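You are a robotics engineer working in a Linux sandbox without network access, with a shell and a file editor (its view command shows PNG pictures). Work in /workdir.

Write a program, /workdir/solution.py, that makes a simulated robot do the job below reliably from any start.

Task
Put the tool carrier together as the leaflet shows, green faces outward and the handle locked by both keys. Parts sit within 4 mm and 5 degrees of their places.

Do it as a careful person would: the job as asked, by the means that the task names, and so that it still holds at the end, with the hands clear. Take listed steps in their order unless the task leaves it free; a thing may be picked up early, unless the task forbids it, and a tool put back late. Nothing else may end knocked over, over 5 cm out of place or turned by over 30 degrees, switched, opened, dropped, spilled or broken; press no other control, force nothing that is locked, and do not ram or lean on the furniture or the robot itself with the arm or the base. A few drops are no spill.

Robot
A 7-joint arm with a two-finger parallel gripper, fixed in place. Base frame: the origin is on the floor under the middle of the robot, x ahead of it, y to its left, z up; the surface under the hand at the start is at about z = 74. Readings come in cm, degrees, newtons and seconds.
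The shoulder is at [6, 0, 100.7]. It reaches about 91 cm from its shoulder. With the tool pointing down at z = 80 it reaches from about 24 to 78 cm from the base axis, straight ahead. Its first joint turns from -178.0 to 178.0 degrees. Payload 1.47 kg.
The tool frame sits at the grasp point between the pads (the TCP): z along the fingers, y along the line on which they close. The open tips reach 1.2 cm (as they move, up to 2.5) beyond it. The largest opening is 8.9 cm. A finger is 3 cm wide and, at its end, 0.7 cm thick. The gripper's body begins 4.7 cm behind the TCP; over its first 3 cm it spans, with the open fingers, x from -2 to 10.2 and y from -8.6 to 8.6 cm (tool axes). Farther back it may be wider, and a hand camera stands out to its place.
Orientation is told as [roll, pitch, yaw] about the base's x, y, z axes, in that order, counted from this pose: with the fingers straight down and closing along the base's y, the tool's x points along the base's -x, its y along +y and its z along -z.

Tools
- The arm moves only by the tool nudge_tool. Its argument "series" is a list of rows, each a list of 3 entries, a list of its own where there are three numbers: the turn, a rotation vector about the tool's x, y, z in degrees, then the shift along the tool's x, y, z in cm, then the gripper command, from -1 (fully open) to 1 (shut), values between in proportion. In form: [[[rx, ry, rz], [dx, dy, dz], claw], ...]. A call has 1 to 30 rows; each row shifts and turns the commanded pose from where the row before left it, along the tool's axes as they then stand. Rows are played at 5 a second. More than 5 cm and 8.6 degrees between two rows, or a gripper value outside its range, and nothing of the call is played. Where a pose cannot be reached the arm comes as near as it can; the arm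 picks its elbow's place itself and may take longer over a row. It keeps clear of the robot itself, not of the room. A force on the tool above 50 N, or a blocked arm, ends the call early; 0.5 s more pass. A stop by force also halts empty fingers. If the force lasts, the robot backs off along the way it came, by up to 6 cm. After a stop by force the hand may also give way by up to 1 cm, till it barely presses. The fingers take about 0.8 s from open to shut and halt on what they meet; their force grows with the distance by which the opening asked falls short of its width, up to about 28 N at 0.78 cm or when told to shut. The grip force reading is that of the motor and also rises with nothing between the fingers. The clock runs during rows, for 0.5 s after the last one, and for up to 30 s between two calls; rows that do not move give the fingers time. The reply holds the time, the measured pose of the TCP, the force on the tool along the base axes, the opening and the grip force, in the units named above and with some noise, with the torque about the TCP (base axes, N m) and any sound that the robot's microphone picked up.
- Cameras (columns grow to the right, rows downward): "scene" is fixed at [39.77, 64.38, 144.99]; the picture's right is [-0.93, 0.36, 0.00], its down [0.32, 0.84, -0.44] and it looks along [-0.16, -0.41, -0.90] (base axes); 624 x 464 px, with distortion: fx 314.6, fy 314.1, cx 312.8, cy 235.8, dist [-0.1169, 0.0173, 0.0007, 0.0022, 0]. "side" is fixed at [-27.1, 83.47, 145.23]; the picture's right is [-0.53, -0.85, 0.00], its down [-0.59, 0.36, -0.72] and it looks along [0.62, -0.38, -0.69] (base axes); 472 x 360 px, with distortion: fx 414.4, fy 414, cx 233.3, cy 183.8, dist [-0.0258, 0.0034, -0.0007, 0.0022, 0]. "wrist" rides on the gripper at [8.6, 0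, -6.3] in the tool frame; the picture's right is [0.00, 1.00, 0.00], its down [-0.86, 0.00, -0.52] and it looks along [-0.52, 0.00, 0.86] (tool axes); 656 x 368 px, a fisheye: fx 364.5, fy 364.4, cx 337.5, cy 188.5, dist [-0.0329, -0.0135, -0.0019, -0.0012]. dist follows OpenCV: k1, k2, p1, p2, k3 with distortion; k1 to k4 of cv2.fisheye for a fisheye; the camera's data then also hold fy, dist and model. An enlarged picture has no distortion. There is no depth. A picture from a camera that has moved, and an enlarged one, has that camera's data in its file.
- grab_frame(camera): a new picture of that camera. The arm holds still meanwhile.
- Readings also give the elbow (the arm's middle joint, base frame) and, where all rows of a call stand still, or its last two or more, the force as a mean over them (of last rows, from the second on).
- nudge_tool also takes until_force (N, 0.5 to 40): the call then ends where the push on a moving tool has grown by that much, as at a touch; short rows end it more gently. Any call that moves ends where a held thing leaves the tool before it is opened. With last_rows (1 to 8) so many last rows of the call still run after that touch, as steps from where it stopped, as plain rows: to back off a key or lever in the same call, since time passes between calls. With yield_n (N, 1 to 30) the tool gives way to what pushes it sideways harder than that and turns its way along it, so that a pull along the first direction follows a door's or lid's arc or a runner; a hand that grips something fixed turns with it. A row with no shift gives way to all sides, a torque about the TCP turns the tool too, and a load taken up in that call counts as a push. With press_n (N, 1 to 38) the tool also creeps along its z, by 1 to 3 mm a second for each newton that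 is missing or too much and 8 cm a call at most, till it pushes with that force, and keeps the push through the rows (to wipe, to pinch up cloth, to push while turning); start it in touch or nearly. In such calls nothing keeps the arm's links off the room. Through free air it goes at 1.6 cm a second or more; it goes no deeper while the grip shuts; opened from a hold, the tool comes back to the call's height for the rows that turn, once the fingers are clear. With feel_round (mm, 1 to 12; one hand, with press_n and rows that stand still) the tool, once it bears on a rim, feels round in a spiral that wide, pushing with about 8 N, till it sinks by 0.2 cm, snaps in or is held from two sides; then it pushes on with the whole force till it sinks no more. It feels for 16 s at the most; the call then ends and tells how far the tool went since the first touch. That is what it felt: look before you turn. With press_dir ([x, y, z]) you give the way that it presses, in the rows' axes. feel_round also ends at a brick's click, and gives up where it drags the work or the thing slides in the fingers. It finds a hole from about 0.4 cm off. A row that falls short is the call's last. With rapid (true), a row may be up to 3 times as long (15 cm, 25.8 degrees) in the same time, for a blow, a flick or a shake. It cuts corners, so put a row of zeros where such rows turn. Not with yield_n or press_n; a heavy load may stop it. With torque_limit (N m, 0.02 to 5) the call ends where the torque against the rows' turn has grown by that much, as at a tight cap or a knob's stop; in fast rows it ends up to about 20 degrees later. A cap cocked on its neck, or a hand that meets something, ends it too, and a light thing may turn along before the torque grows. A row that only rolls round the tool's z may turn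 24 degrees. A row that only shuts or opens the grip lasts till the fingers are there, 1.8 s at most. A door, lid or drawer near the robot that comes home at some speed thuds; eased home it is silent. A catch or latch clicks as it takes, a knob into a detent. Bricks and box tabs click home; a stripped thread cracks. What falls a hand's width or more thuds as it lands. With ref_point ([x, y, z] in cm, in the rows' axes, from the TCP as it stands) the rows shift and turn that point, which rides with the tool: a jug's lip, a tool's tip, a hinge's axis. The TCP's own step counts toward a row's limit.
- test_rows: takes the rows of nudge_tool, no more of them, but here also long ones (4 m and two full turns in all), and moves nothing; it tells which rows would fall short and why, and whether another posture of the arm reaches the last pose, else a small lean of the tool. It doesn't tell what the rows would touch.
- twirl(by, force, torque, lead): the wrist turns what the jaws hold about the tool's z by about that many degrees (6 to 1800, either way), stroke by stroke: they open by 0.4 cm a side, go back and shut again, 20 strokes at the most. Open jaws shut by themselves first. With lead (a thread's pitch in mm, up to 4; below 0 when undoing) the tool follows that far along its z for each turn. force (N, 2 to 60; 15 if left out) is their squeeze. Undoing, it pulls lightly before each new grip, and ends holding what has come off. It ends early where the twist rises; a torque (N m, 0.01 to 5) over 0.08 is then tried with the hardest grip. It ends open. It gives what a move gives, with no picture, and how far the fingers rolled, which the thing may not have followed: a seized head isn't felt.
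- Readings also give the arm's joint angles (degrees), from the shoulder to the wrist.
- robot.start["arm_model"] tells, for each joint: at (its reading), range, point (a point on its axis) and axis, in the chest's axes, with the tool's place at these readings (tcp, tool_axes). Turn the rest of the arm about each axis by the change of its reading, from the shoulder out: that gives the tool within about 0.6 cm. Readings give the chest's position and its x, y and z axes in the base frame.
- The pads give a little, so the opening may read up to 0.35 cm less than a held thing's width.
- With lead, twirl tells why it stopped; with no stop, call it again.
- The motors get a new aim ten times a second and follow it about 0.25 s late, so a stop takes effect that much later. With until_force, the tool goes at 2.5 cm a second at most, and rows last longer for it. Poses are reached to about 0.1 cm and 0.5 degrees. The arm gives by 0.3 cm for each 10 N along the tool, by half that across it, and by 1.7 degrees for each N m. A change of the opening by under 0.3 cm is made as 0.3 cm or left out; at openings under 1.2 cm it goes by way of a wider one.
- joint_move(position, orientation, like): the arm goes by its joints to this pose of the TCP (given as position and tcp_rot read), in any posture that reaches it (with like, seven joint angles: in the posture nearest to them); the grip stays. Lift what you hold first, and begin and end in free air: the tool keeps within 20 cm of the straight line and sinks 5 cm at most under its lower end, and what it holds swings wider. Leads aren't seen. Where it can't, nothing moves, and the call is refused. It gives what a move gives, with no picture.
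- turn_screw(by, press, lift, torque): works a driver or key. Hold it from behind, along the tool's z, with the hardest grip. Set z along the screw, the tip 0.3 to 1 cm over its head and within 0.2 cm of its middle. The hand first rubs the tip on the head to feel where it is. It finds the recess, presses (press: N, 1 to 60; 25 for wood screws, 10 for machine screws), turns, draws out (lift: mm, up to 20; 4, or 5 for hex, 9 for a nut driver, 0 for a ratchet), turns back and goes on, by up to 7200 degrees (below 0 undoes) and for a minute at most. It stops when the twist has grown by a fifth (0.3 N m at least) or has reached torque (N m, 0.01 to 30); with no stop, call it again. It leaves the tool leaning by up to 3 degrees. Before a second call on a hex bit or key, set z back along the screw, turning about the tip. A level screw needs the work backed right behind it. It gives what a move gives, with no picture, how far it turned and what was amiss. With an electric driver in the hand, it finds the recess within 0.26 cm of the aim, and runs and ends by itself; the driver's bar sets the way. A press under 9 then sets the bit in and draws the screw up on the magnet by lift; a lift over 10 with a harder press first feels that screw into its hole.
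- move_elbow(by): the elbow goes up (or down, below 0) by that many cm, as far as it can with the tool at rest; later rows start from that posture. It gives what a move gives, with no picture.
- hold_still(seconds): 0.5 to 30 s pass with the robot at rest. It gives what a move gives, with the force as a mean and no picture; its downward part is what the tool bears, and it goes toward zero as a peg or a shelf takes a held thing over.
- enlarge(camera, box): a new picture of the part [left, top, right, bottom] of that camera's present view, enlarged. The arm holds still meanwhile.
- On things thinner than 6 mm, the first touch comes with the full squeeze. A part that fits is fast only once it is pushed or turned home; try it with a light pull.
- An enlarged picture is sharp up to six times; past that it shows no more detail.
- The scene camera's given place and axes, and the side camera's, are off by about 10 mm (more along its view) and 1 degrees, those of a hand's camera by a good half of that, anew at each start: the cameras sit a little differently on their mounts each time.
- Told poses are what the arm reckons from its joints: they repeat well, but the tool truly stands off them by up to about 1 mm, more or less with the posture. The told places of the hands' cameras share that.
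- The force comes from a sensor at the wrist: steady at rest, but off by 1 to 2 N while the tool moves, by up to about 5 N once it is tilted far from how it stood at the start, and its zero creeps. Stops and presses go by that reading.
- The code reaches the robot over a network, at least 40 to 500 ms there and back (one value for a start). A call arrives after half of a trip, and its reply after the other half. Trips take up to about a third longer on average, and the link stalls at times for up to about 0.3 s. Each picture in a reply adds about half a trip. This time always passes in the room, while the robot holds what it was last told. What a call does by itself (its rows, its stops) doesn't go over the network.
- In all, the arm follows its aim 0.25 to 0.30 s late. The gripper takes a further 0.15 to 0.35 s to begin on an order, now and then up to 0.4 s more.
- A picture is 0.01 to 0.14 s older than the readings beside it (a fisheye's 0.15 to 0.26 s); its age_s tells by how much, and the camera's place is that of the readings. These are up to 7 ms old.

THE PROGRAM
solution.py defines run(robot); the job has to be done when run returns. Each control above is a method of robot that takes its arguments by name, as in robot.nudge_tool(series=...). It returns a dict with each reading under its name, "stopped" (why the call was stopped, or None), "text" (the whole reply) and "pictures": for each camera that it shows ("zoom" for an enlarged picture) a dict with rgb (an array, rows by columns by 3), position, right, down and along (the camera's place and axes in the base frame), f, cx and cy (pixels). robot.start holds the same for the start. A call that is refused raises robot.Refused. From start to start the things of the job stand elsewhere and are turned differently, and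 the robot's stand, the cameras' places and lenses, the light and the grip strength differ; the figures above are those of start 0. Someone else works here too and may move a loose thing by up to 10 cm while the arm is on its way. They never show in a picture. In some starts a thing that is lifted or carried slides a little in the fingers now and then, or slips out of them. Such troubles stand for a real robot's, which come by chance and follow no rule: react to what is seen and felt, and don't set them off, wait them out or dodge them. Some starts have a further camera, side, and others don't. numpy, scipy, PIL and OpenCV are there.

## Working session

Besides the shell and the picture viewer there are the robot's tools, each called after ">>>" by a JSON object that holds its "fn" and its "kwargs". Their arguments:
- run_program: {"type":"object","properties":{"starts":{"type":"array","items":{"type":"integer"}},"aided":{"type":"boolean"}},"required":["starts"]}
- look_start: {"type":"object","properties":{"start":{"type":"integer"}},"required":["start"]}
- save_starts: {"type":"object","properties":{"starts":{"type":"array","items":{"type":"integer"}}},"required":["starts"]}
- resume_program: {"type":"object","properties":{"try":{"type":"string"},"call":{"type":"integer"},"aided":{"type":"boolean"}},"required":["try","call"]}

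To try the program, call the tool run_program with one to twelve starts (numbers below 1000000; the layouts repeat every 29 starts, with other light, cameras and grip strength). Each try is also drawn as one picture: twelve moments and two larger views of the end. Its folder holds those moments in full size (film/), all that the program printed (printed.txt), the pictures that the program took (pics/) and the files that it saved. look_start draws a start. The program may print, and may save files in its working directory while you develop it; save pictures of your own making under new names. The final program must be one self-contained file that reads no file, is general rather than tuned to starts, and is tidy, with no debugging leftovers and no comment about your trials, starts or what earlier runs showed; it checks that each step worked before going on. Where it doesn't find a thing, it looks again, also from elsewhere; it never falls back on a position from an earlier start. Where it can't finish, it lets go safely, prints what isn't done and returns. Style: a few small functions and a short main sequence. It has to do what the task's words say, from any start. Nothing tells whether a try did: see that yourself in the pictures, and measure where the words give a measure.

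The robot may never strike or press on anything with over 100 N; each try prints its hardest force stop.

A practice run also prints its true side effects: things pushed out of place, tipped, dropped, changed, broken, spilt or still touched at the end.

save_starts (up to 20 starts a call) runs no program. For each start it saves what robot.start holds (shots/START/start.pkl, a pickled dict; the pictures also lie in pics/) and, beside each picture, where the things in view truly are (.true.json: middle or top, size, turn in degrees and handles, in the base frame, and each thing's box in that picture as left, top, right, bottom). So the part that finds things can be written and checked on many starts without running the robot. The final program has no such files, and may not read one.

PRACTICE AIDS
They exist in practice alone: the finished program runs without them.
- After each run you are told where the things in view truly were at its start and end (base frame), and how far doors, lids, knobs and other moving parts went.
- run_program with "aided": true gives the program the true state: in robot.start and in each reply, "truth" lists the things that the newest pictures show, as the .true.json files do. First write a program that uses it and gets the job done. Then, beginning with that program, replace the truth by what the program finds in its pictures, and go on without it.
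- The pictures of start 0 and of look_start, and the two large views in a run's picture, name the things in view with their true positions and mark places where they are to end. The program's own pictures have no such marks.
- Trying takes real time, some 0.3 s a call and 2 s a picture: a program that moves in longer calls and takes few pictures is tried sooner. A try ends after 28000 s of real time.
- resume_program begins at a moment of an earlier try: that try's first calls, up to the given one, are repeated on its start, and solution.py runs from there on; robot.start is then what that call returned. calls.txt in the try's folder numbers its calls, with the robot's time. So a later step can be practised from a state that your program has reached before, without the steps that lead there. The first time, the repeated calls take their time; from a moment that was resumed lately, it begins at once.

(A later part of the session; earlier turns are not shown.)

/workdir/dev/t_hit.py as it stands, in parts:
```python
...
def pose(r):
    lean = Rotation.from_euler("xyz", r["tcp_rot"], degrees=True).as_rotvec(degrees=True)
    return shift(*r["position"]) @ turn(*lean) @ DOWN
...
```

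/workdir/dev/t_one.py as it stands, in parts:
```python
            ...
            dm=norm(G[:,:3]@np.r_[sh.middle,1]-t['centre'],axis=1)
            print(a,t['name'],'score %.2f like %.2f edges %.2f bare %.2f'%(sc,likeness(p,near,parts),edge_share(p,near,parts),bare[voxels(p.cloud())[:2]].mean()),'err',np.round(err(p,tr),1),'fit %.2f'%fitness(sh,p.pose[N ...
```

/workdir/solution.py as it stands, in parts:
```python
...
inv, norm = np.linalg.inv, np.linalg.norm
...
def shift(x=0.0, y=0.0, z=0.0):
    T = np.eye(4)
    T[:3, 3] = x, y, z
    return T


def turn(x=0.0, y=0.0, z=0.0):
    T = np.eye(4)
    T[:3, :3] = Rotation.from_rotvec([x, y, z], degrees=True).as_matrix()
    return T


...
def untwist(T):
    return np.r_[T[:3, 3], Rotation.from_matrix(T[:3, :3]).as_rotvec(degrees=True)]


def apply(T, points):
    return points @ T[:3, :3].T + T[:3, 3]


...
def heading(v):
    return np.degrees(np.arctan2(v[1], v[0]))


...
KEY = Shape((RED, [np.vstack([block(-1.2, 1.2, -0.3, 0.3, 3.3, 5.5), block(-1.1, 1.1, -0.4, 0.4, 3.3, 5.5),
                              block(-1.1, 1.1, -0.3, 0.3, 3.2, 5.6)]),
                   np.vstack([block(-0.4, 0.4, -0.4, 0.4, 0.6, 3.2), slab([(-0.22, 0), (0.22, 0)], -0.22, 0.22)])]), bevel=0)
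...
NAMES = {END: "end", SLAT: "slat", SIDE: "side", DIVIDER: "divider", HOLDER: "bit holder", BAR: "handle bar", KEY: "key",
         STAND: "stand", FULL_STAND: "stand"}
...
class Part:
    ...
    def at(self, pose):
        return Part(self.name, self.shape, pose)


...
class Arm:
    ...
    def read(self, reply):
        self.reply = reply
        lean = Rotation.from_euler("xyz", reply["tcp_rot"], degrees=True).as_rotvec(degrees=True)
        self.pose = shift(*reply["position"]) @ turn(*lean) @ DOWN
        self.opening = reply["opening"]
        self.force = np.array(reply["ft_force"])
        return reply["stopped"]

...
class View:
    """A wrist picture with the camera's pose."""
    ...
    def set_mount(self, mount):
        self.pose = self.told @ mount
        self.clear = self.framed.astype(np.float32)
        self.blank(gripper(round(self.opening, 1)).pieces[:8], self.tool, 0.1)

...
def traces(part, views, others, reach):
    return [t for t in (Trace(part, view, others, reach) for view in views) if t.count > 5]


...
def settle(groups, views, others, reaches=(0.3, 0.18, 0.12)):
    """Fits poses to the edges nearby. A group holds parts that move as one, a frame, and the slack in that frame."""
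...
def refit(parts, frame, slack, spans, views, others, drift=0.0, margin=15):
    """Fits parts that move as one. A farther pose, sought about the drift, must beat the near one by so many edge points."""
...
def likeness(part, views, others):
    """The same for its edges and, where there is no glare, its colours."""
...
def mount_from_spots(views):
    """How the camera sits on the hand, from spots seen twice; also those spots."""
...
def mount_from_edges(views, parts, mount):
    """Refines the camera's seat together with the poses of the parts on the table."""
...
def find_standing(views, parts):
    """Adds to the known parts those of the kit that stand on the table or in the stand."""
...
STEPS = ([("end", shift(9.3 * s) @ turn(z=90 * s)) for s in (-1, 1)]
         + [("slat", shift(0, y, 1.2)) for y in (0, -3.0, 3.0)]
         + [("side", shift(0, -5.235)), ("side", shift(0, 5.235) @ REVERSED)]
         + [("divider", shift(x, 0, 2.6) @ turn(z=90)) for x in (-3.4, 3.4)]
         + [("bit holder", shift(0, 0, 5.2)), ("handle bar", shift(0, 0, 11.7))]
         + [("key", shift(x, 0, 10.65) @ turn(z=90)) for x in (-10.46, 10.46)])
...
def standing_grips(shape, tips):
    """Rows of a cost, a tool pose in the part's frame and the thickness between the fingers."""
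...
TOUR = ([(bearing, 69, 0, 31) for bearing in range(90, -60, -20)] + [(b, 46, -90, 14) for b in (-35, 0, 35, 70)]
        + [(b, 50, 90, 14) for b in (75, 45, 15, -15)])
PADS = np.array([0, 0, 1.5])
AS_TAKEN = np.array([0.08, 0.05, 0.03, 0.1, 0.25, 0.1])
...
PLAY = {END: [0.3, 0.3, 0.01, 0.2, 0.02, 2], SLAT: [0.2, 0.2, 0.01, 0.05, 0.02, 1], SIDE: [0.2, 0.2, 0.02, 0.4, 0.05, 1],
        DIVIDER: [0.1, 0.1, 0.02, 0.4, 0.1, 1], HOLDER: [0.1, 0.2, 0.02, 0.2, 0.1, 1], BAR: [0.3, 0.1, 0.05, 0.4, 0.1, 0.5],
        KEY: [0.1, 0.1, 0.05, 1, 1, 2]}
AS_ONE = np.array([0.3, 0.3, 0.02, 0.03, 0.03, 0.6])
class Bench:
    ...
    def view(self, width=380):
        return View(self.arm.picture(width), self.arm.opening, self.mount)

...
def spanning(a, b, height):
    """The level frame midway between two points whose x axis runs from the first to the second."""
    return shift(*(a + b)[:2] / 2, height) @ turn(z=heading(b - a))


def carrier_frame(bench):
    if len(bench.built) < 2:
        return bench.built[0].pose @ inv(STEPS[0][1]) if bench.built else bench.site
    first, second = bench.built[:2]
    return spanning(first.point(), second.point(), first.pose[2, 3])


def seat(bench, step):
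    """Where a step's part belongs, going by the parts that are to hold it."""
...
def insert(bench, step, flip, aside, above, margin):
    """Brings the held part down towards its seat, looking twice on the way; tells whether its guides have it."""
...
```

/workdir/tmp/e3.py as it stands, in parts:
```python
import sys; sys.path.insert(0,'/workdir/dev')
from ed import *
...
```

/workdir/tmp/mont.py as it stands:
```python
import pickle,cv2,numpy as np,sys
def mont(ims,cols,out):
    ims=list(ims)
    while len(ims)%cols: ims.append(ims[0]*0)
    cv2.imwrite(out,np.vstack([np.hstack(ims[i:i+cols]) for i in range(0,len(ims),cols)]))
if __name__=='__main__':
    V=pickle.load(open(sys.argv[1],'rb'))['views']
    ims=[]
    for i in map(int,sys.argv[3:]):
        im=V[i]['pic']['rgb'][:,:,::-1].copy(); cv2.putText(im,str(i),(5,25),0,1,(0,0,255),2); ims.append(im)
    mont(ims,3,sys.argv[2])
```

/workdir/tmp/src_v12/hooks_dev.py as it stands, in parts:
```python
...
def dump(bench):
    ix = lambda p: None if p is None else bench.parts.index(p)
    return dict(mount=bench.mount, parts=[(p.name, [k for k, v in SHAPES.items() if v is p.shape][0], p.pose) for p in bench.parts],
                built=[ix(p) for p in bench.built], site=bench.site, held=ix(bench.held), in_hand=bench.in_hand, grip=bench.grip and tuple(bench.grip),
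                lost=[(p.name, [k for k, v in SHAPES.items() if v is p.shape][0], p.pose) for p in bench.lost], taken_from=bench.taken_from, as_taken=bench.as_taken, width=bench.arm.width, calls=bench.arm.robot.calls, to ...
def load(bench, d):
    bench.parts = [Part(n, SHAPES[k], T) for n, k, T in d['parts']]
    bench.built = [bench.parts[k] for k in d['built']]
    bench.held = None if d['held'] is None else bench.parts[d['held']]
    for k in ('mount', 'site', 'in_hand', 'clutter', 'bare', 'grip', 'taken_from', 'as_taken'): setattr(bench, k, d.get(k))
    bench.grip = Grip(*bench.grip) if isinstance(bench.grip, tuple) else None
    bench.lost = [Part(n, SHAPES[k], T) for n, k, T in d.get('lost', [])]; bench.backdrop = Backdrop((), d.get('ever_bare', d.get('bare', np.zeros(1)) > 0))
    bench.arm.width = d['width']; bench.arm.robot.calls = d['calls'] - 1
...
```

```bash
cd /workdir && grep -n "^class Bench" -A82 solution.py; grep -n "^class View" -A45 solution.py; grep -n "^def refit" -A32 solution.py; grep -n "^def settle" -A40 solution.py; grep -n "^def likeness" -A25 solution.py; grep -n "^AS_TAKEN\|^AS_ONE\|^PLAY\|^KEY\|^PADS" -A2 solution.py
```

```text
1372:class Bench:
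1373-    """The arm, and what is known of the things on the table."""
1374-
1375-    def __init__(self, robot):
1376-        self.arm = Arm(robot)
1377-        self.mount = np.eye(4)
1378-        self.parts, self.built, self.lost = [], [], []
1379-        self.clutter, self.bare, self.site = np.zeros((0, 3)), None, shift(z=TABLE)
1380-        self.backdrop = Backdrop((), np.zeros(GRID.shape[:2], bool))
1381-        self.held = self.grip = self.as_taken = self.in_hand = self.taken_from = None
1382-
1383-    def loose(self, name=None):
1384-        return [p for p in self.parts if p not in self.built and name in (None, p.name)]
1385-
1386-    def movable(self):
1387-        return [p for p in self.loose() if p.shape is not STAND]
1388-
1389-    def fixed(self):
1390-        return clouds([p for p in self.parts if p not in self.movable()], self.clutter)
1391-
1392-    def others(self, part):
1393-        return [p for p in self.parts if p is not part]
1394-
1395-    def points(self, without=None):
1396-        return clouds([p for p in self.parts + self.lost if p not in (self.held, without)], self.clutter)
1397-
1398-    def lose(self, part, why):
1399-        """The trouble of a part that has to be sought anew."""
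1400-        if part not in self.built:
1401-            self.parts.remove(part)
1402-            self.lost.append(part)
1403-        return Trouble(f"the {part.name} {why}")
1404-
1405-    def moved(self, stopped=None):
1406-        """Lets the held part follow the hand; a slip or a stop is a trouble."""
1407-        part = self.held
1408-        if part and self.arm.opening < 0.8 * self.grip.thickness - 0.45:
1409-            self.held, part.pose = None, self.arm.pose @ self.in_hand
1410-            part.pose[2, 3] += TABLE - part.cloud()[:, 2].min()
1411-            raise self.lose(part, "slipped out of the fingers")
1412-        if part:
1413-            part.pose = self.arm.pose @ self.in_hand
1414-        if stopped:
1415-            raise Trouble(stopped)
1416-
1417-    def rise(self):
1418-        """Takes the hand high above everything."""
1419-        self.moved(self.arm.go(within_reach(shift(z=max(0, 110 - self.arm.pose[2, 3])) @ self.arm.pose)))
1420-
1421-    def travel(self, goal, width=None):
1422-        """Goes up, round and down, the last bit by feel. Where the arm gets stuck or twisted, it is straightened first."""
1423-        for most in (90 if self.held else 55, 180, 180):
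1424-            up, across, down = route(self.arm.pose, goal, self.arm.opening, self.points(), self.held)
1425-            fast = up + up[-1:] * 2 + across + across[-1:] * 2 + [pose for pose in down if pose[2, 3] > TABLE + 20]
1426-            self.moved(self.arm.play(fast, width, rest=2))
1427-            if gap(fast[-1], goal)[0] > 0.01 and gap(self.arm.pose, fast[-1])[0] < 2:
1428-                self.moved(self.arm.go(goal, until_force=10))
1429-            if np.dot(gap(self.arm.pose, goal), [1, 0.2]) < 2 and self.arm.drift() < most:
1430-                return
1431-            self.rise()
1432-            self.arm.straighten()
1433-            self.moved()
1434-        raise Trouble("the arm did not get there")
1435-
1436-    def view(self, width=380):
1437-        return View(self.arm.picture(width), self.arm.opening, self.mount)
1438-
1439-    def view_of(self, spot, roll, pitch, height):
1440-        self.travel(within_reach(aimed(spot, roll, pitch, height)))
1441-        if self.arm.drift() > 30:
1442-            self.arm.straighten()
1443-        return self.view(460)
1444-
1445-
1446-def follow_carrier(bench, views):
1447-    """Fits the carrier as a whole; once its sides hold it together, it may have been pushed some way."""
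1448-    frame, options = carrier_frame(bench), []
1449-    for x, y in product((0, -4, 4, -8, 8), (0, -4, 4)) if len(bench.built) > 6 else [(0, 0)]:
1450-        moved = [part.at(frame @ shift(x, y) @ inv(frame) @ part.pose) for part in bench.built]
1451-        refit(moved, frame @ shift(x, y), AS_ONE, [2.4, 2.4, 0, 0, 0, 8], views, bench.loose() + moved)
1452-        options.append((borne_out(moved, views, bench.loose() + moved), moved))
1453-        if options[-1][0] > 0.65:
1454-            break
409:class View:
410-    """A wrist picture with the camera's pose."""
411-
412-    def __init__(self, picture, opening, mount):
413-        self.rgb, self.focus = picture["rgb"], picture["f"]
414-        self.centre = np.array([picture["cx"], picture["cy"]])
415-        axes = Rotation.from_matrix(np.stack([picture[k] for k in ("right", "down", "along")], 1))
416-        self.told = shift(*picture["position"]) @ turn(*axes.as_rotvec(degrees=True))
417-        self.tool = self.told @ inv(CAMERA)
418-        self.opening = opening
419-        rays = (np.indices(self.rgb.shape[:2])[::-1].transpose(1, 2, 0) - self.centre) / self.focus
420-        self.framed = abs(unit(rays)[..., 1] * np.arctan(norm(rays, axis=2))) < np.radians(HALF_VIEW)
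421-        self.smooth = cv2.GaussianBlur(np.sqrt(self.rgb.astype(np.float32)), (0, 0), 0.7)
422-        self.set_mount(mount)
423-        self.colours = (255 * self.colour_maps()).astype(np.uint8)
424-
425-    def set_mount(self, mount):
426-        self.pose = self.told @ mount
427-        self.clear = self.framed.astype(np.float32)
428-        self.blank(gripper(round(self.opening, 1)).pieces[:8], self.tool, 0.1)
429-
430-    def blank(self, pieces, pose, margin):
431-        """Leaves out what these convex pieces cover."""
432-        for piece in pieces:
433-            grown = piece + margin * np.sign(piece - piece.mean(0))
434-            outline = np.clip(self.pixels(apply(pose, grown)), -5000, 5000).astype(np.int32)
435-            cv2.fillConvexPoly(self.clear, cv2.convexHull(outline), 0)
436-
437-    def colours_at(self, pixels):
438-        return sample(self.colours, pixels) / np.float32(255)
439-
440-    def pixels(self, points):
441-        seen = apply(inv(self.pose), points)
442-        return seen[..., :2] / np.maximum(seen[..., 2:], 0.1) * self.focus + self.centre
443-
444-    def colour_maps(self):
445-        """How much each pixel looks like wood, green paint, red wood, or any colour but grey."""
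446-        r, g, b = np.log(self.smooth.transpose(2, 0, 1) ** 2 + 4)
447-        red, yellow = r - g, g - b
448-        grey = (np.hypot(red, yellow) < 0.25) & (self.clear > 0)
449-        if grey.mean() > 0.05:
450-            red, yellow = red - np.median(red[grey]), yellow - np.median(yellow[grey])
451-        tint = ramp(np.hypot(red, yellow), 0.15, 0.33)
452-        hue = np.degrees(np.arctan2(yellow, red))
453-        wood = ramp(hue, 42, 52) * ramp(hue, 115, 100)
454-        green = ramp(hue % 360, 100, 115) * ramp(hue % 360, 230, 200)
585:def refit(parts, frame, slack, spans, views, others, drift=0.0, margin=15):
586-    """Fits parts that move as one. A farther pose, sought about the drift, must beat the near one by so many edge points."""
587-    moved = [part.at(shift(z=drift) @ part.pose) for part in parts]
588-    scene = [part for part in others if part not in parts] + moved
589-    for share in (1, 0.3):
590-        snap(moved, frame, np.multiply(spans, share), views, scene)
591-    settle([(moved, frame, np.maximum(slack, np.divide(spans, 3)))], views, scene, (0.18, 0.12, 0.12))
592-    settle([(parts, frame, slack)], views, others)
593-    here, there = evidence(parts, views, others), evidence(moved, views, scene)
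594-    alike = {p for p in here.keys() & there.keys() if abs((here[p][0] - there[p][0]) @ here[p][1]) < 2}
595-    (near, a), (far, b) = (np.sum([rows[p][2:] for p in rows.keys() - alike] + [[4, 8]], 0) for rows in (here, there))
596-    if (far / b - near / a) * min(a, b) > margin:
597-        for part, copy in zip(parts, moved):
598-            part.pose = copy.pose
599-
600-
601-def edge_share(part, views, others):
602-    """From 0 to 1: how well the pictures show the part's edges."""
603-    edges = traces(part, views, others, 0.2)
604-    return sum(t.hits().sum() for t in edges) / (30 + sum((0.4 + 0.6 * t.rim).sum() for t in edges))
605-
606-
607-def likeness(part, views, others):
608-    """The same for its edges and, where there is no glare, its colours."""
609-    points, normals = apply(part.pose, part.shape.skin[:, 0]), part.shape.skin[:, 1] @ part.pose[:3, :3].T
610-    right, total = 0, 0.5
611-    for view in views:
612-        shown = view.unhidden(points, [part] + [p for p in others if p is not part])
613-        pixels = view.pixels(points[shown])
614-        colours = view.colours_at(pixels)[np.arange(shown.sum()), part.shape.skin_colours[shown]]
615-        squarely = (normals[shown] * unit(view.pose[:3, 3] - points[shown])).sum(1) ** 2
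616-        right += squarely @ np.maximum(colours, 0.7 * (sample(view.smooth, pixels).max(1) > 14.5))
617-        total += squarely.sum()
554:def settle(groups, views, others, reaches=(0.3, 0.18, 0.12)):
555-    """Fits poses to the edges nearby. A group holds parts that move as one, a frame, and the slack in that frame."""
556-    slack = np.concatenate([group[2] for group in groups])
557-    moved = np.zeros(len(slack))
558-    for reach in reaches:
559-        found = [(np.hstack([t.slopes(frame) * (part in parts) for parts, frame, _ in groups]), t, *t.nearest())
560-                 for part in {p for group in groups for p in group[0]} for t in traces(part, views, others, reach)]
561-        move = np.zeros(len(slack))
562-        for _ in range(4):
563-            stiffness, force = np.diag(slack ** -2.0), -moved / slack ** 2
564-            for slopes, trace, offset, weight in found:
565-                weighted = slopes.T * weights(trace, offset - slopes @ move, weight)
566-                stiffness, force = stiffness + weighted @ slopes, force + weighted @ offset
567-            move = np.linalg.solve(stiffness, force)
568-        moved += move
569-        for (parts, frame, _), v in zip(groups, move.reshape(-1, 6)):
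570-            displace(parts, frame, v)
571-
572-
573-def evidence(parts, views, others):
574-    """For each edge point in view: where it lies across its edge, how well it is borne out, and how much it counts."""
575-    return {(k, t.view, i): row for k, part in enumerate(parts) for t in traces(part, views, others, 0.2)
576-            for i, *row in zip(t.index, t.pixels, t.across, t.hits(), 0.4 + 0.6 * t.rim)}
577-
578-
579-def borne_out(parts, views, others):
580-    """The share of the edges in view that are there; a middling one if hardly any are in view."""
581-    hits, count = np.sum([row[2:] for row in evidence(parts, views, others).values()] + [[60, 100]], 0)
582-    return hits / count
583-
584-
585-def refit(parts, frame, slack, spans, views, others, drift=0.0, margin=15):
586-    """Fits parts that move as one. A farther pose, sought about the drift, must beat the near one by so many edge points."""
587-    moved = [part.at(shift(z=drift) @ part.pose) for part in parts]
588-    scene = [part for part in others if part not in parts] + moved
589-    for share in (1, 0.3):
590-        snap(moved, frame, np.multiply(spans, share), views, scene)
591-    settle([(moved, frame, np.maximum(slack, np.divide(spans, 3)))], views, scene, (0.18, 0.12, 0.12))
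592-    settle([(parts, frame, slack)], views, others)
593-    here, there = evidence(parts, views, others), evidence(moved, views, scene)
594-    alike = {p for p in here.keys() & there.keys() if abs((here[p][0] - there[p][0]) @ here[p][1]) < 2}
607:def likeness(part, views, others):
608-    """The same for its edges and, where there is no glare, its colours."""
609-    points, normals = apply(part.pose, part.shape.skin[:, 0]), part.shape.skin[:, 1] @ part.pose[:3, :3].T
610-    right, total = 0, 0.5
611-    for view in views:
612-        shown = view.unhidden(points, [part] + [p for p in others if p is not part])
613-        pixels = view.pixels(points[shown])
614-        colours = view.colours_at(pixels)[np.arange(shown.sum()), part.shape.skin_colours[shown]]
615-        squarely = (normals[shown] * unit(view.pose[:3, 3] - points[shown])).sum(1) ** 2
616-        right += squarely @ np.maximum(colours, 0.7 * (sample(view.smooth, pixels).max(1) > 14.5))
617-        total += squarely.sum()
618-    return edge_share(part, views, others) * min(1.0, 1.8 * right / total)
619-
620-
621-@lru_cache(24)
622-def top_map(views, height):
623-    """Seen from above at this height: where all views show which colour, their lines, and how many see it."""
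624-    points = np.dstack([GRID, np.full(GRID.shape[:2], TABLE + height)]).astype(np.float32)
625-    colours, lines, count = np.zeros((*GRID.shape[:2], 4), np.float32), 0, 0
626-    least = np.full((2, *GRID.shape[:2]), 2, np.float32)
627-    for view in views:
628-        pixels = view.pixels(points)
629-        shown = sample(view.clear, pixels) > 0.99
630-        here = view.colours_at(pixels) * shown[..., None]
631-        along_x, along_y = np.gradient(sample(view.smooth, pixels), axis=(0, 1))
632-        doubled = -((along_x + 1j * along_y) ** 2).sum(2)
202:KEY = Shape((RED, [np.vstack([block(-1.2, 1.2, -0.3, 0.3, 3.3, 5.5), block(-1.1, 1.1, -0.4, 0.4, 3.3, 5.5),
203-                              block(-1.1, 1.1, -0.3, 0.3, 3.2, 5.6)]),
204-                   np.vstack([block(-0.4, 0.4, -0.4, 0.4, 0.6, 3.2), slab([(-0.22, 0), (0.22, 0)], -0.22, 0.22)])]), bevel=0)
--
1363:PADS = np.array([0, 0, 1.5])
1364:AS_TAKEN = np.array([0.08, 0.05, 0.03, 0.1, 0.25, 0.1])
1365-IN_SLOT = np.array([0.1, 0.1, 0.03, 1.0, 0.3, 0.5])
1366:PLAY = {END: [0.3, 0.3, 0.01, 0.2, 0.02, 2], SLAT: [0.2, 0.2, 0.01, 0.05, 0.02, 1], SIDE: [0.2, 0.2, 0.02, 0.4, 0.05, 1],
1367-        DIVIDER: [0.1, 0.1, 0.02, 0.4, 0.1, 1], HOLDER: [0.1, 0.2, 0.02, 0.2, 0.1, 1], BAR: [0.3, 0.1, 0.05, 0.4, 0.1, 0.5],
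1368-        KEY: [0.1, 0.1, 0.05, 1, 1, 2]}
1369:AS_ONE = np.array([0.3, 0.3, 0.02, 0.03, 0.03, 0.6])
1370-
1371-
```

```bash
cd /workdir && cp solution.py tmp/solution_v12_stripped.py && sed -n 1459,1520p solution.py; grep -n "^def snap" -A28 solution.py; grep -n "^def calibrate" -A40 solution.py; sed -n 205,240p solution.py; python3 - <<'EOF'
import glob,re
n=0;w=0
for f in sorted(glob.glob('/workdir/runs/05*/log.txt')+glob.glob('/workdir/runs/06*/log.txt')):
    L=open(f).read().split('\n'); cur=None; rows=[]
    for i,l in enumerate(L):
        if l.startswith('pick '): cur=l.split()[1]; cnt=0
        if cur=='key' and l.startswith('   refit key') :
            p=l.split()
            try:
                near,a,far,b=map(float,p[2:6])
                sc=(far/b-near/a)*min(a,b)
                if sc>5 and L[i+1].startswith('   refit end') and L[i+2].startswith('  measure'): print(f.split('/')[-2],i,'score %.1f'%sc,l[:110],'|',L[i+2][:60])
            except Exception as e: pass
        if cur=='key' and l.startswith('  lower'):
            cnt+=1; n+=cnt==2
            if cnt>2: print(f.split('/')[-2],i,'WRIGGLE',l[:100])
print(n)
EOF
```

```text
def check_carrier(bench, views):
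    """Drops from the built parts those that are no longer in their place, and all that came after them."""
    if bench.built:
        near = facing_views(bench.built[0], views)
        follow_carrier(bench, near)
        settle([([p], p.pose, PLAY[p.shape]) for p in bench.built], near, bench.parts)
        for step, part in enumerate(bench.built):
            if (part.shape is not SLAT or len(bench.built) < 7) and edge_share(part, near, bench.parts) < 0.4:
                del bench.built[step:]


def close_views(bench, attempt):
    """Views from all round of the spots where parts were lost."""
    spots = []
    for part in reversed(bench.lost):
        if part.shape in missing(bench.parts) and all(norm(part.middle() - spot) > 14 for spot in spots):
            spots.append(np.r_[part.middle()[:2], TABLE + 1])
    return tuple(bench.view_of(spot, roll + 13 * attempt % 30, pitch, 30) for spot in spots[:2]
                 for roll, pitch in ((-130, 10), (-70, 15), (-15, 30), (-15, -5), (40, 15), (100, 10)))


def seek(bench, views, new, attempt):
    """After a trouble: checks the parts that newly seem to stand on the table, and looks closely for those still missing."""
    for part in new:
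        bench.parts.remove(part)
        if not in_backdrop(part, views, bench.backdrop):
            bench.parts.append(turned_right(part, views, bench.parts, bench.backdrop))
    close = close_views(bench, attempt)
    find_fallen(views + close, bench.parts, bench.lost, bench.backdrop)


def take_stock(bench, attempt):
    """Tours the table with the wrist camera and finds the kit; each attempt has other viewpoints."""
    bench.rise()
    bench.arm.jaws(FULL_OPEN)
    views = tuple(bench.view_of(around(bearing - 7 * attempt % 11, radius, TABLE)[:3, 3], roll, pitch, 47)
                  for bearing, radius, roll, pitch in TOUR)
    bench.mount, spots = mount_from_spots(views)
    for view in views:
        view.set_mount(bench.mount)
    check_carrier(bench, views)
    for part in [p for p in bench.loose() if not confirmed(p, views, bench.parts, 0.4 if p.in_stand() else 0.6)]:
        bench.lose(part, "is gone")
    known = list(bench.parts)
    find_standing(views, bench.parts)
    if attempt:
        seek(bench, views, [p for p in bench.parts if p not in known], attempt)
    for part in (p for p in bench.parts if p not in known):
        part.failed_grips = [tool for p in bench.lost if p.shape is part.shape for tool in p.failed_grips]
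    bench.lost = [p for p in bench.lost if p.shape in missing(bench.parts)]
    bench.mount = mount_from_edges(views, bench.parts, bench.mount)
    bench.clutter, bench.bare = surroundings(views, bench.parts, spots)
    bench.backdrop = Backdrop(bench.backdrop.views or views * (not missing(bench.parts)), bench.backdrop.bare | (bench.bare > 0))
    for step, (name, _) in enumerate(STEPS):
        if len(bench.built) == step > 0:
            bench.built += [p for p in bench.loose(name) if seated(bench, step, p)][:1]
    if bench.built:
        inspect(bench)
    elif attempt == 0 and missing(bench.parts):
        raise Trouble("not all parts were found")


541:def snap(parts, frame, spans, views, others):
542-    """Moves parts together to the best of a grid of poses; spans gives the range of each freedom of the frame."""
543-    moves = np.array(list(product(*[np.linspace(-s, s, 17) if s else [0] for s in spans])))
544-    reach = max(spans[:3]) + np.radians(max(spans[3:])) * parts[0].shape.size.max() / 2
545-    support = sum(t.support(frame, moves) for part in parts for t in traces(part, views, others, reach))
546-    displace(parts, frame, moves[np.argmax(support - 1e-6 * norm(moves, axis=1))])
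547-
548-
549-def weights(trace, offset, weight):
550-    noise = 0.4 + 0.025 * trace.scale
551-    return weight / (1 + (offset / np.maximum(trace.reach / 4, noise)) ** 2) / noise ** 2 / 10
552-
553-
554-def settle(groups, views, others, reaches=(0.3, 0.18, 0.12)):
555-    """Fits poses to the edges nearby. A group holds parts that move as one, a frame, and the slack in that frame."""
556-    slack = np.concatenate([group[2] for group in groups])
557-    moved = np.zeros(len(slack))
558-    for reach in reaches:
559-        found = [(np.hstack([t.slopes(frame) * (part in parts) for parts, frame, _ in groups]), t, *t.nearest())
560-                 for part in {p for group in groups for p in group[0]} for t in traces(part, views, others, reach)]
561-        move = np.zeros(len(slack))
562-        for _ in range(4):
563-            stiffness, force = np.diag(slack ** -2.0), -moved / slack ** 2
564-            for slopes, trace, offset, weight in found:
565-                weighted = slopes.T * weights(trace, offset - slopes @ move, weight)
566-                stiffness, force = stiffness + weighted @ slopes, force + weighted @ offset
567-            move = np.linalg.solve(stiffness, force)
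568-        moved += move
569-        for (parts, frame, _), v in zip(groups, move.reshape(-1, 6)):
STAND = Shape((WOOD, [block(-8.4, 8.4, -3.8, 3.8, 0, 0.5)]
               + [block(-8.4, 8.4, *y, 0.5, 1.9) for y in ((-3.8, -2.88), (-1.93, 1.93), (2.88, 3.8))]
               + [block(*x, y, y + 0.95, 0.5, 1.9) for x in ((-8.4, -7.5), (2.75, 5.92), (6.88, 8.4)) for y in (-2.88, 1.93)]),
              bevel=0.04)
IN_STAND = [(shape, shift(x, y, 0.5)) for shape, x in ((DIVIDER, -2.4), (KEY, 6.4)) for y in (-2.4, 2.4)]
FULL_STAND = Shape((WOOD, [block(-8.4, 8.4, -3.8, 3.8, 0, 1.9)]),
                   *[(s.colours[0], [apply(T, p) for p in s.pieces]) for s, T in IN_STAND])
LOPSIDED = END, SIDE, STAND, FULL_STAND
KIT = {SIDE: 2, END: 2, STAND: 1, SLAT: 3, BAR: 1, HOLDER: 1, DIVIDER: 2, KEY: 2}
NAMES = {END: "end", SLAT: "slat", SIDE: "side", DIVIDER: "divider", HOLDER: "bit holder", BAR: "handle bar", KEY: "key",
         STAND: "stand", FULL_STAND: "stand"}

# The ways in which a part can lie: upright, upside down and flat; and how it stands on end.
LYING, ON_END = [turn(x=angle) for angle in (0, 180, 90, -90)], [turn(y=90), turn(y=-90)]


def resting(shape, rotation):
    """The pose in which the shape, turned like this, lies about the origin on z = 0."""
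    return shift(*-apply(rotation, shape.middle)[:2], -apply(rotation, shape.corners)[:, 2].min()) @ rotation


def tip_depth(width):
    """How far the finger tips stand out beyond the TCP."""
    return np.sqrt(5.5 ** 2 - (width / 2 - 0.83) ** 2) - 2.97


@lru_cache(None)
def gripper(width):
    """The hand in the tool's axes: fingers, knuckles, body, wrist and camera."""
    y, z = width / 2, tip_depth(width)
    knuckle = y + 5.25 - 0.13 * width
    finger = [block(-1.55, 1.55, y, y + 0.7, z - 1.2, z), block(-1.55, 1.55, y, y + 1.5, z - 4.4, z - 0.85),
              np.vstack([block(-1.55, 1.55, y + 0.3, y + 1.7, z - 6, z - 4), block(-1.55, 1.55, y, y + 3.2, -6, z - 5.9)]),
              block(-0.65, 0.65, y + 2, knuckle, -7.5, z - 6.2 - 0.12 * width)]
    body = [np.vstack([block(-2.5, 2.5, -5.1, 5.1, -6, -4.7), block(-3.75, 3.75, -4.6, 4.6, -15, -14)]),
            block(-3.8, 3.8, -5.2, 5.2, -30, -15), block(-5.6, -3, -1.6, 1.6, -12, -8.3),
051_start37 543 score 15.7    refit key 11.40 51.00 29.92 56.40 [ 0.1   0.   -0.3   0.   -0.67 -0.  ] TAKEN |   measure 0.68 [ 0.03  0.08 -0.3   0.02 -0.6  -0.  ] carrier
051_start37 549 score 19.1    refit key 9.53 51.00 31.42 56.00 [ 0.1   0.01 -0.3   0.   -0.43  0.  ] TAKEN |   measure 0.66 [ 0.02  0.05 -0.31  0.01 -0.35 -0.  ] carrier
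051_start37 582 score 14.8    refit key 10.35 35.00 28.02 39.00 [ 0.14 -0.   -0.24  0.    0.04  0.  ]  |   measure 0.58 [-0.12 -0.06 -0.02 -0.01  0.03  0.  ] carrier
051_start37 588 score 14.0    refit key 9.76 29.00 24.57 30.00 [ 0.11 -0.   -0.19  0.    0.16  0.  ]  |   measure 0.59 [-0.11 -0.02 -0.01 -0.01  0.07  0.  ] carrier
051_start57 548 score 5.1    refit key 10.90 33.40 22.61 47.20 [-0.04 -0.    0.09  0.    1.38 -0.  ]  |   measure 0.63 [ 0.05 -0.07  0.01 -0.01 -0.01  0.  ] carrier
052_start47 540 WRIGGLE   lower [ 0.02 -0.03  0.06  0.   -0.01  0.2 ] [0.  0.1 0.1]
052_start54 496 score 15.2    refit key 9.67 29.00 28.48 33.20 [ 0.16  0.   -0.24  0.    0.3  -0.  ] TAKEN |   measure 0.73 [ 0.01 -0.09 -0.26 -0.02  0.37  0.  ] carrier
052_start54 502 score 15.8    refit key 56.36 93.00 78.82 101.60 [ 0.12  0.   -0.24  0.    1.37  0.  ] TAKEN |   measure 0.72 [-0.01 -0.08 -0.24 -0.02  1.53  0.  ] carrier
054_start39 626 score 8.0    refit key 19.60 34.60 30.80 38.60 [ 0.14 -0.01 -0.26 -0.   -0.    0.  ]  |   measure 0.67 [-0.13 -0.06 -0.01 -0.02  0.09 -0.  ] carrier
054_start39 632 score 24.6    refit key 5.43 49.60 32.89 54.40 [ 0.11 -0.01 -0.26 -0.   -0.25  0.  ] TAKEN |   measure 0.66 [-0.   -0.06 -0.27 -0.02 -0.15 -0.  ] carrier
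055_start43 553 WRIGGLE   lower [ 0.02  0.05  0.04  0.01  0.17 -0.  ] [-1.1  0.8  1.5]
055_start44 564 WRIGGLE   lower [-0.04 -0.05  0.09 -0.23  0.08  0.28] [0.5 0.1 1.3]
056_start55 568 score 17.1    refit key 10.00 49.60 33.40 61.20 [ 0.17  0.   -0.32  0.    0.23 -0.  ] TAKEN |   measure 0.70 [-0.01  0.1  -0.34  0.02  0.41 -0.  ] carrier
056_start55 574 score 26.4    refit key 35.01 92.20 71.13 106.80 [ 0.14  0.01 -0.32  0.01  0.68  0.  ] TAKEN |   measure 0.67 [-0.01  0.08 -0.34  0.02  0.81 -0.  ] carrier
056_start56 591 score 15.6    refit key 11.39 35.00 30.21 39.20 [ 0.12  0.01 -0.21  0.   -0.09 -0.  ] TAKEN |   measure 0.70 [ 0.01  0.02 -0.23  0.   -0.06 -0.  ] carrier
057_start59 864 WRIGGLE   lower [-0.03 -0.05  0.68 -0.32 -0.06  0.14] [ 0.2  2.1 -1.1]
057_start59 867 WRIGGLE   lower [ 0.02 -0.04  0.15 -0.42 -0.19  0.09] [-0.6  1.5  0.9]
057_start61 593 score 15.2    refit key 10.34 35.00 27.88 38.20 [ 0.12 -0.   -0.22 -0.   -0.05 -0.  ] TAKEN |   measure 0.72 [ 0.02  0.   -0.24 -0.   -0.04  0.  ] carrier
057_start61 599 score 15.6    refit key 10.74 35.00 28.19 37.40 [ 0.14 -0.   -0.22  0.    0.22  0.  ] TAKEN |   measure 0.71 [ 0.02 -0.02 -0.23 -0.    0.23  0.  ] carrier
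057_start61 633 score 14.8    refit key 9.98 35.00 27.59 39.00 [ 0.18 -0.   -0.26 -0.    0.34 -0.  ]  |   measure 0.61 [-0.16  0.01 -0.02  0.    0.09 -0.  ] carrier
057_start61 639 score 13.5    refit key 4.00 23.00 19.00 25.00 [ 0.19 -0.   -0.24  0.    0.96 -0.  ]  |   measure 0.61 [-0.2   0.02 -0.03  0.01  0.08  0.  ] carrier
057_start61 650 WRIGGLE   lower [ 0.02  0.02  0.21  0.01  0.1  -0.08] [0.2 0.4 0.4]
057_start62 660 WRIGGLE   lower [-0.02 -0.03  0.07  0.12  0.05  0.15] [ 0.8  0.9 -0.5]
058_start63 661 score 12.1    refit key 15.58 36.40 27.40 35.80 [ 0.1   0.01 -0.07  0.    1.6   0.  ]  |   measure 0.57 [-0.12  0.08 -0.    0.02  0.23 -0.  ] carrier
058_start63 699 score 10.5    refit key 22.22 58.80 31.25 55.00 [-0.14 -0.01  0.15 -0.   -2.18  0.  ]  |   measure 0.11 [ 0.14  0.02  0.04  0.   -1.05  0.  ] carrier
058_start65 593 score 12.7    refit key 8.50 27.40 21.06 27.00 [-0.05  0.    0.08  0.01  0.93  0.  ]  |   measure 0.58 [ 0.05 -0.03  0.02 -0.01  0.02  0.  ] carrier
059_start63 47 score 9.5    refit key 16.27 36.20 24.80 34.00 [ 0.09  0.   -0.06 -0.    1.49 -0.  ]  |   measure 0.64 [-0.11  0.05 -0.    0.01  0.23 -0.  ] carrier
059_start63 113 WRIGGLE   lower [-0.01 -0.01  0.06 -0.09  0.22  0.09] [ 0.1 -0.2  0.9]
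060_start69 570 score 14.6    refit key 12.17 35.00 27.43 35.80 [ 0.09 -0.   -0.17  0.   -0.26  0.  ]  |   measure 0.63 [-0.06  0.07 -0.01  0.01 -0.04 -0.  ] carrier
060_start69 576 score 15.9    refit key 4.00 23.00 26.00 30.00 [ 0.1  -0.   -0.16 -0.    0.2   0.  ] TAKEN |   measure 0.72 [ 0.02  0.06 -0.18  0.01  0.2  -0.  ] carrier
060_start71 607 WRIGGLE   lower [-0.03  0.    0.12 -0.1  -0.03 -0.04] [-1.1  0.4  0.4]
101
```

```bash
cd /workdir && grep -n "^def mount_from_spots" -A6 solution.py | head -12; grep -n "^TOUR" -A4 solution.py; grep -n "^STEPS" -A8 solution.py; grep -n "^def standing_grips" -A12 solution.py; grep -n "^def draw" -A14 dev/common.py; head -12 dev/common.py
cat > tmp/k82.py <<'EOF'
import sys,glob,json,pickle,os
sys.path.insert(0,'/workdir')
from solution import *
from PIL import Image
np.set_printoptions(precision=2,suppress=True,linewidth=150)
r='/workdir/runs/063_start82/pics/'
def V(n,opening,mount):
    d=json.load(open(r+n+'_zoom.json')); d['rgb']=np.array(Image.open(r+n+'_zoom.png').convert('RGB'))
    return View(d,opening,mount)
names=[os.path.basename(p)[:3] for p in sorted(glob.glob(r+'*_zoom.png'))]
views=tuple(V(n,8.88,np.eye(4)) for n in names[:len(TOUR)])
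mount,spots=mount_from_spots(views)
for v in views: v.set_mount(mount)
parts=[]; find_standing(views,parts)
mount=mount_from_edges(views,parts,mount)
print(untwist(mount),len(parts))
pickle.dump((mount,[(p.name,p.pose) for p in parts]),open('/workdir/tmp/k82.pkl','wb'))
for p in parts: print(p.name,p.pose[:3,3],heading(p.pose[:,0]))
EOF
time python3 tmp/k82.py
```

```text
853:def mount_from_spots(views):
854-    """How the camera sits on the hand, from spots seen twice; also those spots."""
855-    rays, mount = matched_rays(views), np.zeros(6)
856-    for scale in (1.0, 0.3, 0.08):
857-        def misses(v):
858-            return np.r_[triangulate(views, twist(v), *rays)[1], 0.05 * v]
859-        mount = least_squares(misses, mount, loss="cauchy", f_scale=scale).x
1361:TOUR = ([(bearing, 69, 0, 31) for bearing in range(90, -60, -20)] + [(b, 46, -90, 14) for b in (-35, 0, 35, 70)]
1362-        + [(b, 50, 90, 14) for b in (75, 45, 15, -15)])
1363-PADS = np.array([0, 0, 1.5])
1364-AS_TAKEN = np.array([0.08, 0.05, 0.03, 0.1, 0.25, 0.1])
1365-IN_SLOT = np.array([0.1, 0.1, 0.03, 1.0, 0.3, 0.5])
981:STEPS = ([("end", shift(9.3 * s) @ turn(z=90 * s)) for s in (-1, 1)]
982-         + [("slat", shift(0, y, 1.2)) for y in (0, -3.0, 3.0)]
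983-         + [("side", shift(0, -5.235)), ("side", shift(0, 5.235) @ REVERSED)]
984-         + [("divider", shift(x, 0, 2.6) @ turn(z=90)) for x in (-3.4, 3.4)]
985-         + [("bit holder", shift(0, 0, 5.2)), ("handle bar", shift(0, 0, 11.7))]
986-         + [("key", shift(x, 0, 10.65) @ turn(z=90)) for x in (-10.46, 10.46)])
987-
988-# Per shape: its thickness, the height of the finger tips on it, and the offsets and pitches to choose from.
989-GRIPS = {END: (1.4, 11.0, [0], [0, 10, 20, 30, 40, -10, -20]),
1011:def standing_grips(shape, tips):
1012-    """Rows of a cost, a tool pose in the part's frame and the thickness between the fingers."""
1013-    width, low, offsets, pitches = GRIPS[shape]
1014-    for rise, offset, pitch, flip in product(RAISED.get(shape, [0]), offsets, pitches, (SAME, REVERSED)):
1015-        height = (tips or low + rise) + 1.55 * abs(np.sin(np.radians(pitch)))
1016-        cost = 3 * rise + 0.02 * abs(offset - offsets[0]) + (0.03 if shape is BAR else 0.004) * abs(pitch - pitches[0])
1017-        # Only a steeply pitched hand sees the carrier ahead of the bar.
1018-        cost += 4 * (shape is BAR and pitch < 25)
1019-        yield cost, shift(z=height) @ flip @ DOWN @ shift(offset) @ turn(y=pitch) @ shift(z=-tip_depth(width)), width
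1020-
1021-
1022-def prong_grips():
1023-    """A flat end is too wide for the jaws; it is taken by a prong, with one finger in the notch beside that."""
14:def draw(view,parts,z=1):
15-    im=cv2.resize(view.rgb[:,:,::-1],None,fx=z,fy=z,interpolation=cv2.INTER_CUBIC).copy()
16-    for p in parts:
17-        for t in traces(p,[view],parts,0.1):
18-            for q in t.pixels: cv2.circle(im,tuple(np.round(((q+.5)*z-.5)*4).astype(int)),3,(255,0,0),-1,cv2.LINE_AA,2)
19-    m=cv2.resize(view.clear,None,fx=z,fy=z); im[cv2.morphologyEx(m,cv2.MORPH_GRADIENT,np.ones((2,2)))>0.2]=(0,255,255)
20-    return im
import os,sys,pickle,json,time,glob
sys.path.insert(0,'/workdir'); sys.path.insert(0,'/workdir/tmp')
import numpy as np, cv2
import solution as S
from solution import *
from mont import mont
from lay import things
NAMES_T={'carrier end':'end','floor slat':'slat','carrier side':'side','bit holder':'bit holder','handle bar':'handle bar','slotted stand':'stand','carrier divider':'divider','handle key':'key'}
def true_pose(t):
    n=NAMES_T[t['name']]; T=shift(*t['centre'][:2],t['foot_top_z'][0])@turn(z=t['yaw'])
    if n=='end': T=T@shift(-0.7)@turn(z=-90)
    if n in('divider','key'): T=T@turn(z=90)
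[-0.36  0.15  0.92  0.34 -0.71  0.76] 14
side [19.46 66.9  74.05] 51.20863978911649
side [13.23 68.59 74.03] -143.17222969758183
end [48.12 38.09 74.02] 140.04838772746442
end [24.87 59.75 74.03] -144.48485563684767
stand [16.69 40.79 74.02] -55.41780280752346
divider [13.4  41.4  74.53] -55.40943211827789
divider [17.35 44.13 74.53] -55.339976351694844
key [18.32 34.18 74.52] -55.60558629792233
key [22.3  36.89 74.53] -54.50086898992254
slat [48.65 22.04 74.02] 51.95191939908879
slat [34.61 49.38 74.01] 159.0632907381572
slat [35.63 30.09 74.02] 41.60430517372241
handle bar [12.01 80.57 74.01] 57.67011033437298
bit holder [25.65 30.44 74.01] 67.4167132595168
real	0m9.738s
user	0m11.469s
sys	0m0.779s
```

```bash
cd /workdir && sed -n 989,992p solution.py; cat > tmp/k82c.py <<'EOF'
import sys,glob,json,pickle,os
sys.path.insert(0,'/workdir'); sys.path.insert(0,'/workdir/dev')
from solution import *
import solution as S
from PIL import Image
np.set_printoptions(precision=2,suppress=True,linewidth=150)
r='/workdir/runs/063_start82/pics/'
mount,_=pickle.load(open('/workdir/tmp/k82.pkl','rb'))
def V(n,opening):
    d=json.load(open(r+n+'_zoom.json')); d['rgb']=np.array(Image.open(r+n+'_zoom.png').convert('RGB'))
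    return View(d,opening,mount)
def draw(view,parts,z=1):
    im=cv2.resize(view.rgb[:,:,::-1],None,fx=z,fy=z,interpolation=cv2.INTER_CUBIC).copy()
    for p in parts:
        for t in traces(p,[view],parts,0.1):
            for q in t.pixels: cv2.circle(im,tuple(np.round(((q+.5)*z-.5)*4).astype(int)),4,(255,255,0),-1,cv2.LINE_AA,2)
    return im
sh={v:k for k,v in NAMES.items()}
frame=spanning(np.array([28.4,56.2,0]),np.array([39.2,42.8,0]),74.02)
built=[Part(n,sh[n],frame@T) for n,T in STEPS[:11]]
views=[V('431',1.7),V('433',1.7)]
refit(built,frame,AS_ONE,[1,1,0,0,0,3],views,built)
settle([([p],p.pose,PLAY[p.shape]) for p in built],views,built)
class B: pass
b=B(); b.built=built
out=[]
for n,step in (('419',12),('422',12),('443',11),('446',11)):
    v=V(n,0.8)
    key=Part('key',KEY,np.eye(4))
    # nominal grip, pitch 0
    g=[T for c,T,w in standing_grips(KEY,None)][0]
    key.pose=v.tool@inv(g); nominal=key.pose.copy()
    parts=built+[key]
    refit(built,carrier_frame(b),AS_ONE,[.8,.8,0,0,0,2.5],[v],parts)
    pads=shift(*apply(v.tool,PADS))@turn(z=heading(v.tool[:,1])-90)
    refit([key],pads,AS_TAKEN,[0,0,.6,0,8,0],[v],parts,-.4,15)
    print(n,'tool',untwist(v.tool),'key vs nominal',untwist(inv(nominal)@key.pose),'like %.2f'%likeness(key,[v],parts),'tip vs seat',untwist(inv(seat(b,step))@key.pose), 'tip', apply(inv(seat(b,step))@key.pose,np.zeros(3)))
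    im=draw(v,parts,3); out.append(im[850:1750,750:1350])
    for dx in (-.4,-.2,0,.2,.4):
        row=[]
        for dz in (0,-.3,-.6,-.9,-1.2):
            k=key.at(pads@shift(dx,0,dz)@inv(pads)@nominal); ps=built+[k]
            settle([([k],pads,AS_TAKEN*[1,1,1,1,12,1])],[v],ps)
            row.append('%.2f %s'%(likeness(k,[v],ps),untwist(inv(pads)@k.pose@inv(nominal)@pads)[[0,2,4]]))
        if n=='446': print('   ',dx,' | '.join(row))
cv2.imwrite('/workdir/tmp/k82c.png',np.hstack(out))
EOF
python3 tmp/k82c.py
```

```text
GRIPS = {END: (1.4, 11.0, [0], [0, 10, 20, 30, 40, -10, -20]),
         SLAT: (3.0, 0.3, [-4.65], [-11]),
         SIDE: (1.2, 3.15, [0, 1, -1, 5.5, -5.5], [0, 10, 20, 30, -10]),
         DIVIDER: (0.8, 1.65, [-2.0, -2.4, 2.0, 2.4], [25, 30, 35, -25, -30]),
419 tool [ 40.53  41.08  98.13 168.39  63.26  -0.45] key vs nominal [-0.13 -0.02 -0.02 -0.01  0.07 -0.  ] like 0.70 tip vs seat [   0.03   -0.14    6.43   -0.37   -0.   -179.74] tip [ 0.03 -0.14  6.43]
422 tool [ 40.57  40.92  95.86 168.39  63.26  -0.46] key vs nominal [-0.13 -0.02 -0.02 -0.01  0.07 -0.  ] like 0.70 tip vs seat [  -0.04   -0.29    4.18   -0.38    0.01 -179.71] tip [-0.04 -0.29  4.18]
443 tool [ 26.79  57.    98.22 168.41  63.08   0.68] key vs nominal [-0.04  0.02 -0.84  0.01  0.44 -0.  ] like 0.73 tip vs seat [   0.07   -0.12    5.7     1.25   -0.48 -179.83] tip [ 0.07 -0.12  5.7 ]
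446 tool [ 26.6   57.25  96.65 168.34  63.09  -0.44] key vs nominal [-0.07  0.02 -0.83  0.01  0.57 -0.  ] like 0.69 tip vs seat [   0.04    0.23    4.15    0.37   -0.19 -179.83] tip [0.04 0.23 4.15]
    -0.4 0.66 [-0.39  0.01  1.68] | 0.62 [-0.43 -0.31 -0.77] | 0.67 [-0.32 -0.6  -1.33] | 0.58 [-0.41 -0.9   0.5 ] | 0.64 [-0.44 -1.18  2.03]
    -0.2 0.66 [-0.31 -0.01  2.52] | 0.58 [-0.26 -0.3   1.12] | 0.69 [-0.22 -0.61 -0.29] | 0.61 [-0.07 -0.88 -0.45] | 0.54 [-0.21 -1.2   0.12]
    0 0.55 [-0.07 -0.01  4.93] | 0.65 [-0.02 -0.29  3.83] | 0.61 [-0.06 -0.61  1.4 ] | 0.70 [ 0.04 -0.89  0.64] | 0.65 [ 0.05 -1.19 -1.08]
    0.2 0.36 [ 0.16 -0.01  3.14] | 0.64 [ 0.11 -0.32  5.  ] | 0.57 [ 0.15 -0.61  3.65] | 0.67 [ 0.12 -0.91  1.5 ] | 0.62 [ 0.23 -1.19  0.84]
    0.4 0.33 [ 0.39 -0.03  5.14] | 0.35 [ 0.34 -0.32  2.94] | 0.47 [ 0.39 -0.61  1.83] | 0.67 [ 0.25 -0.93  2.84] | 0.60 [ 0.35 -1.21  2.11]
```

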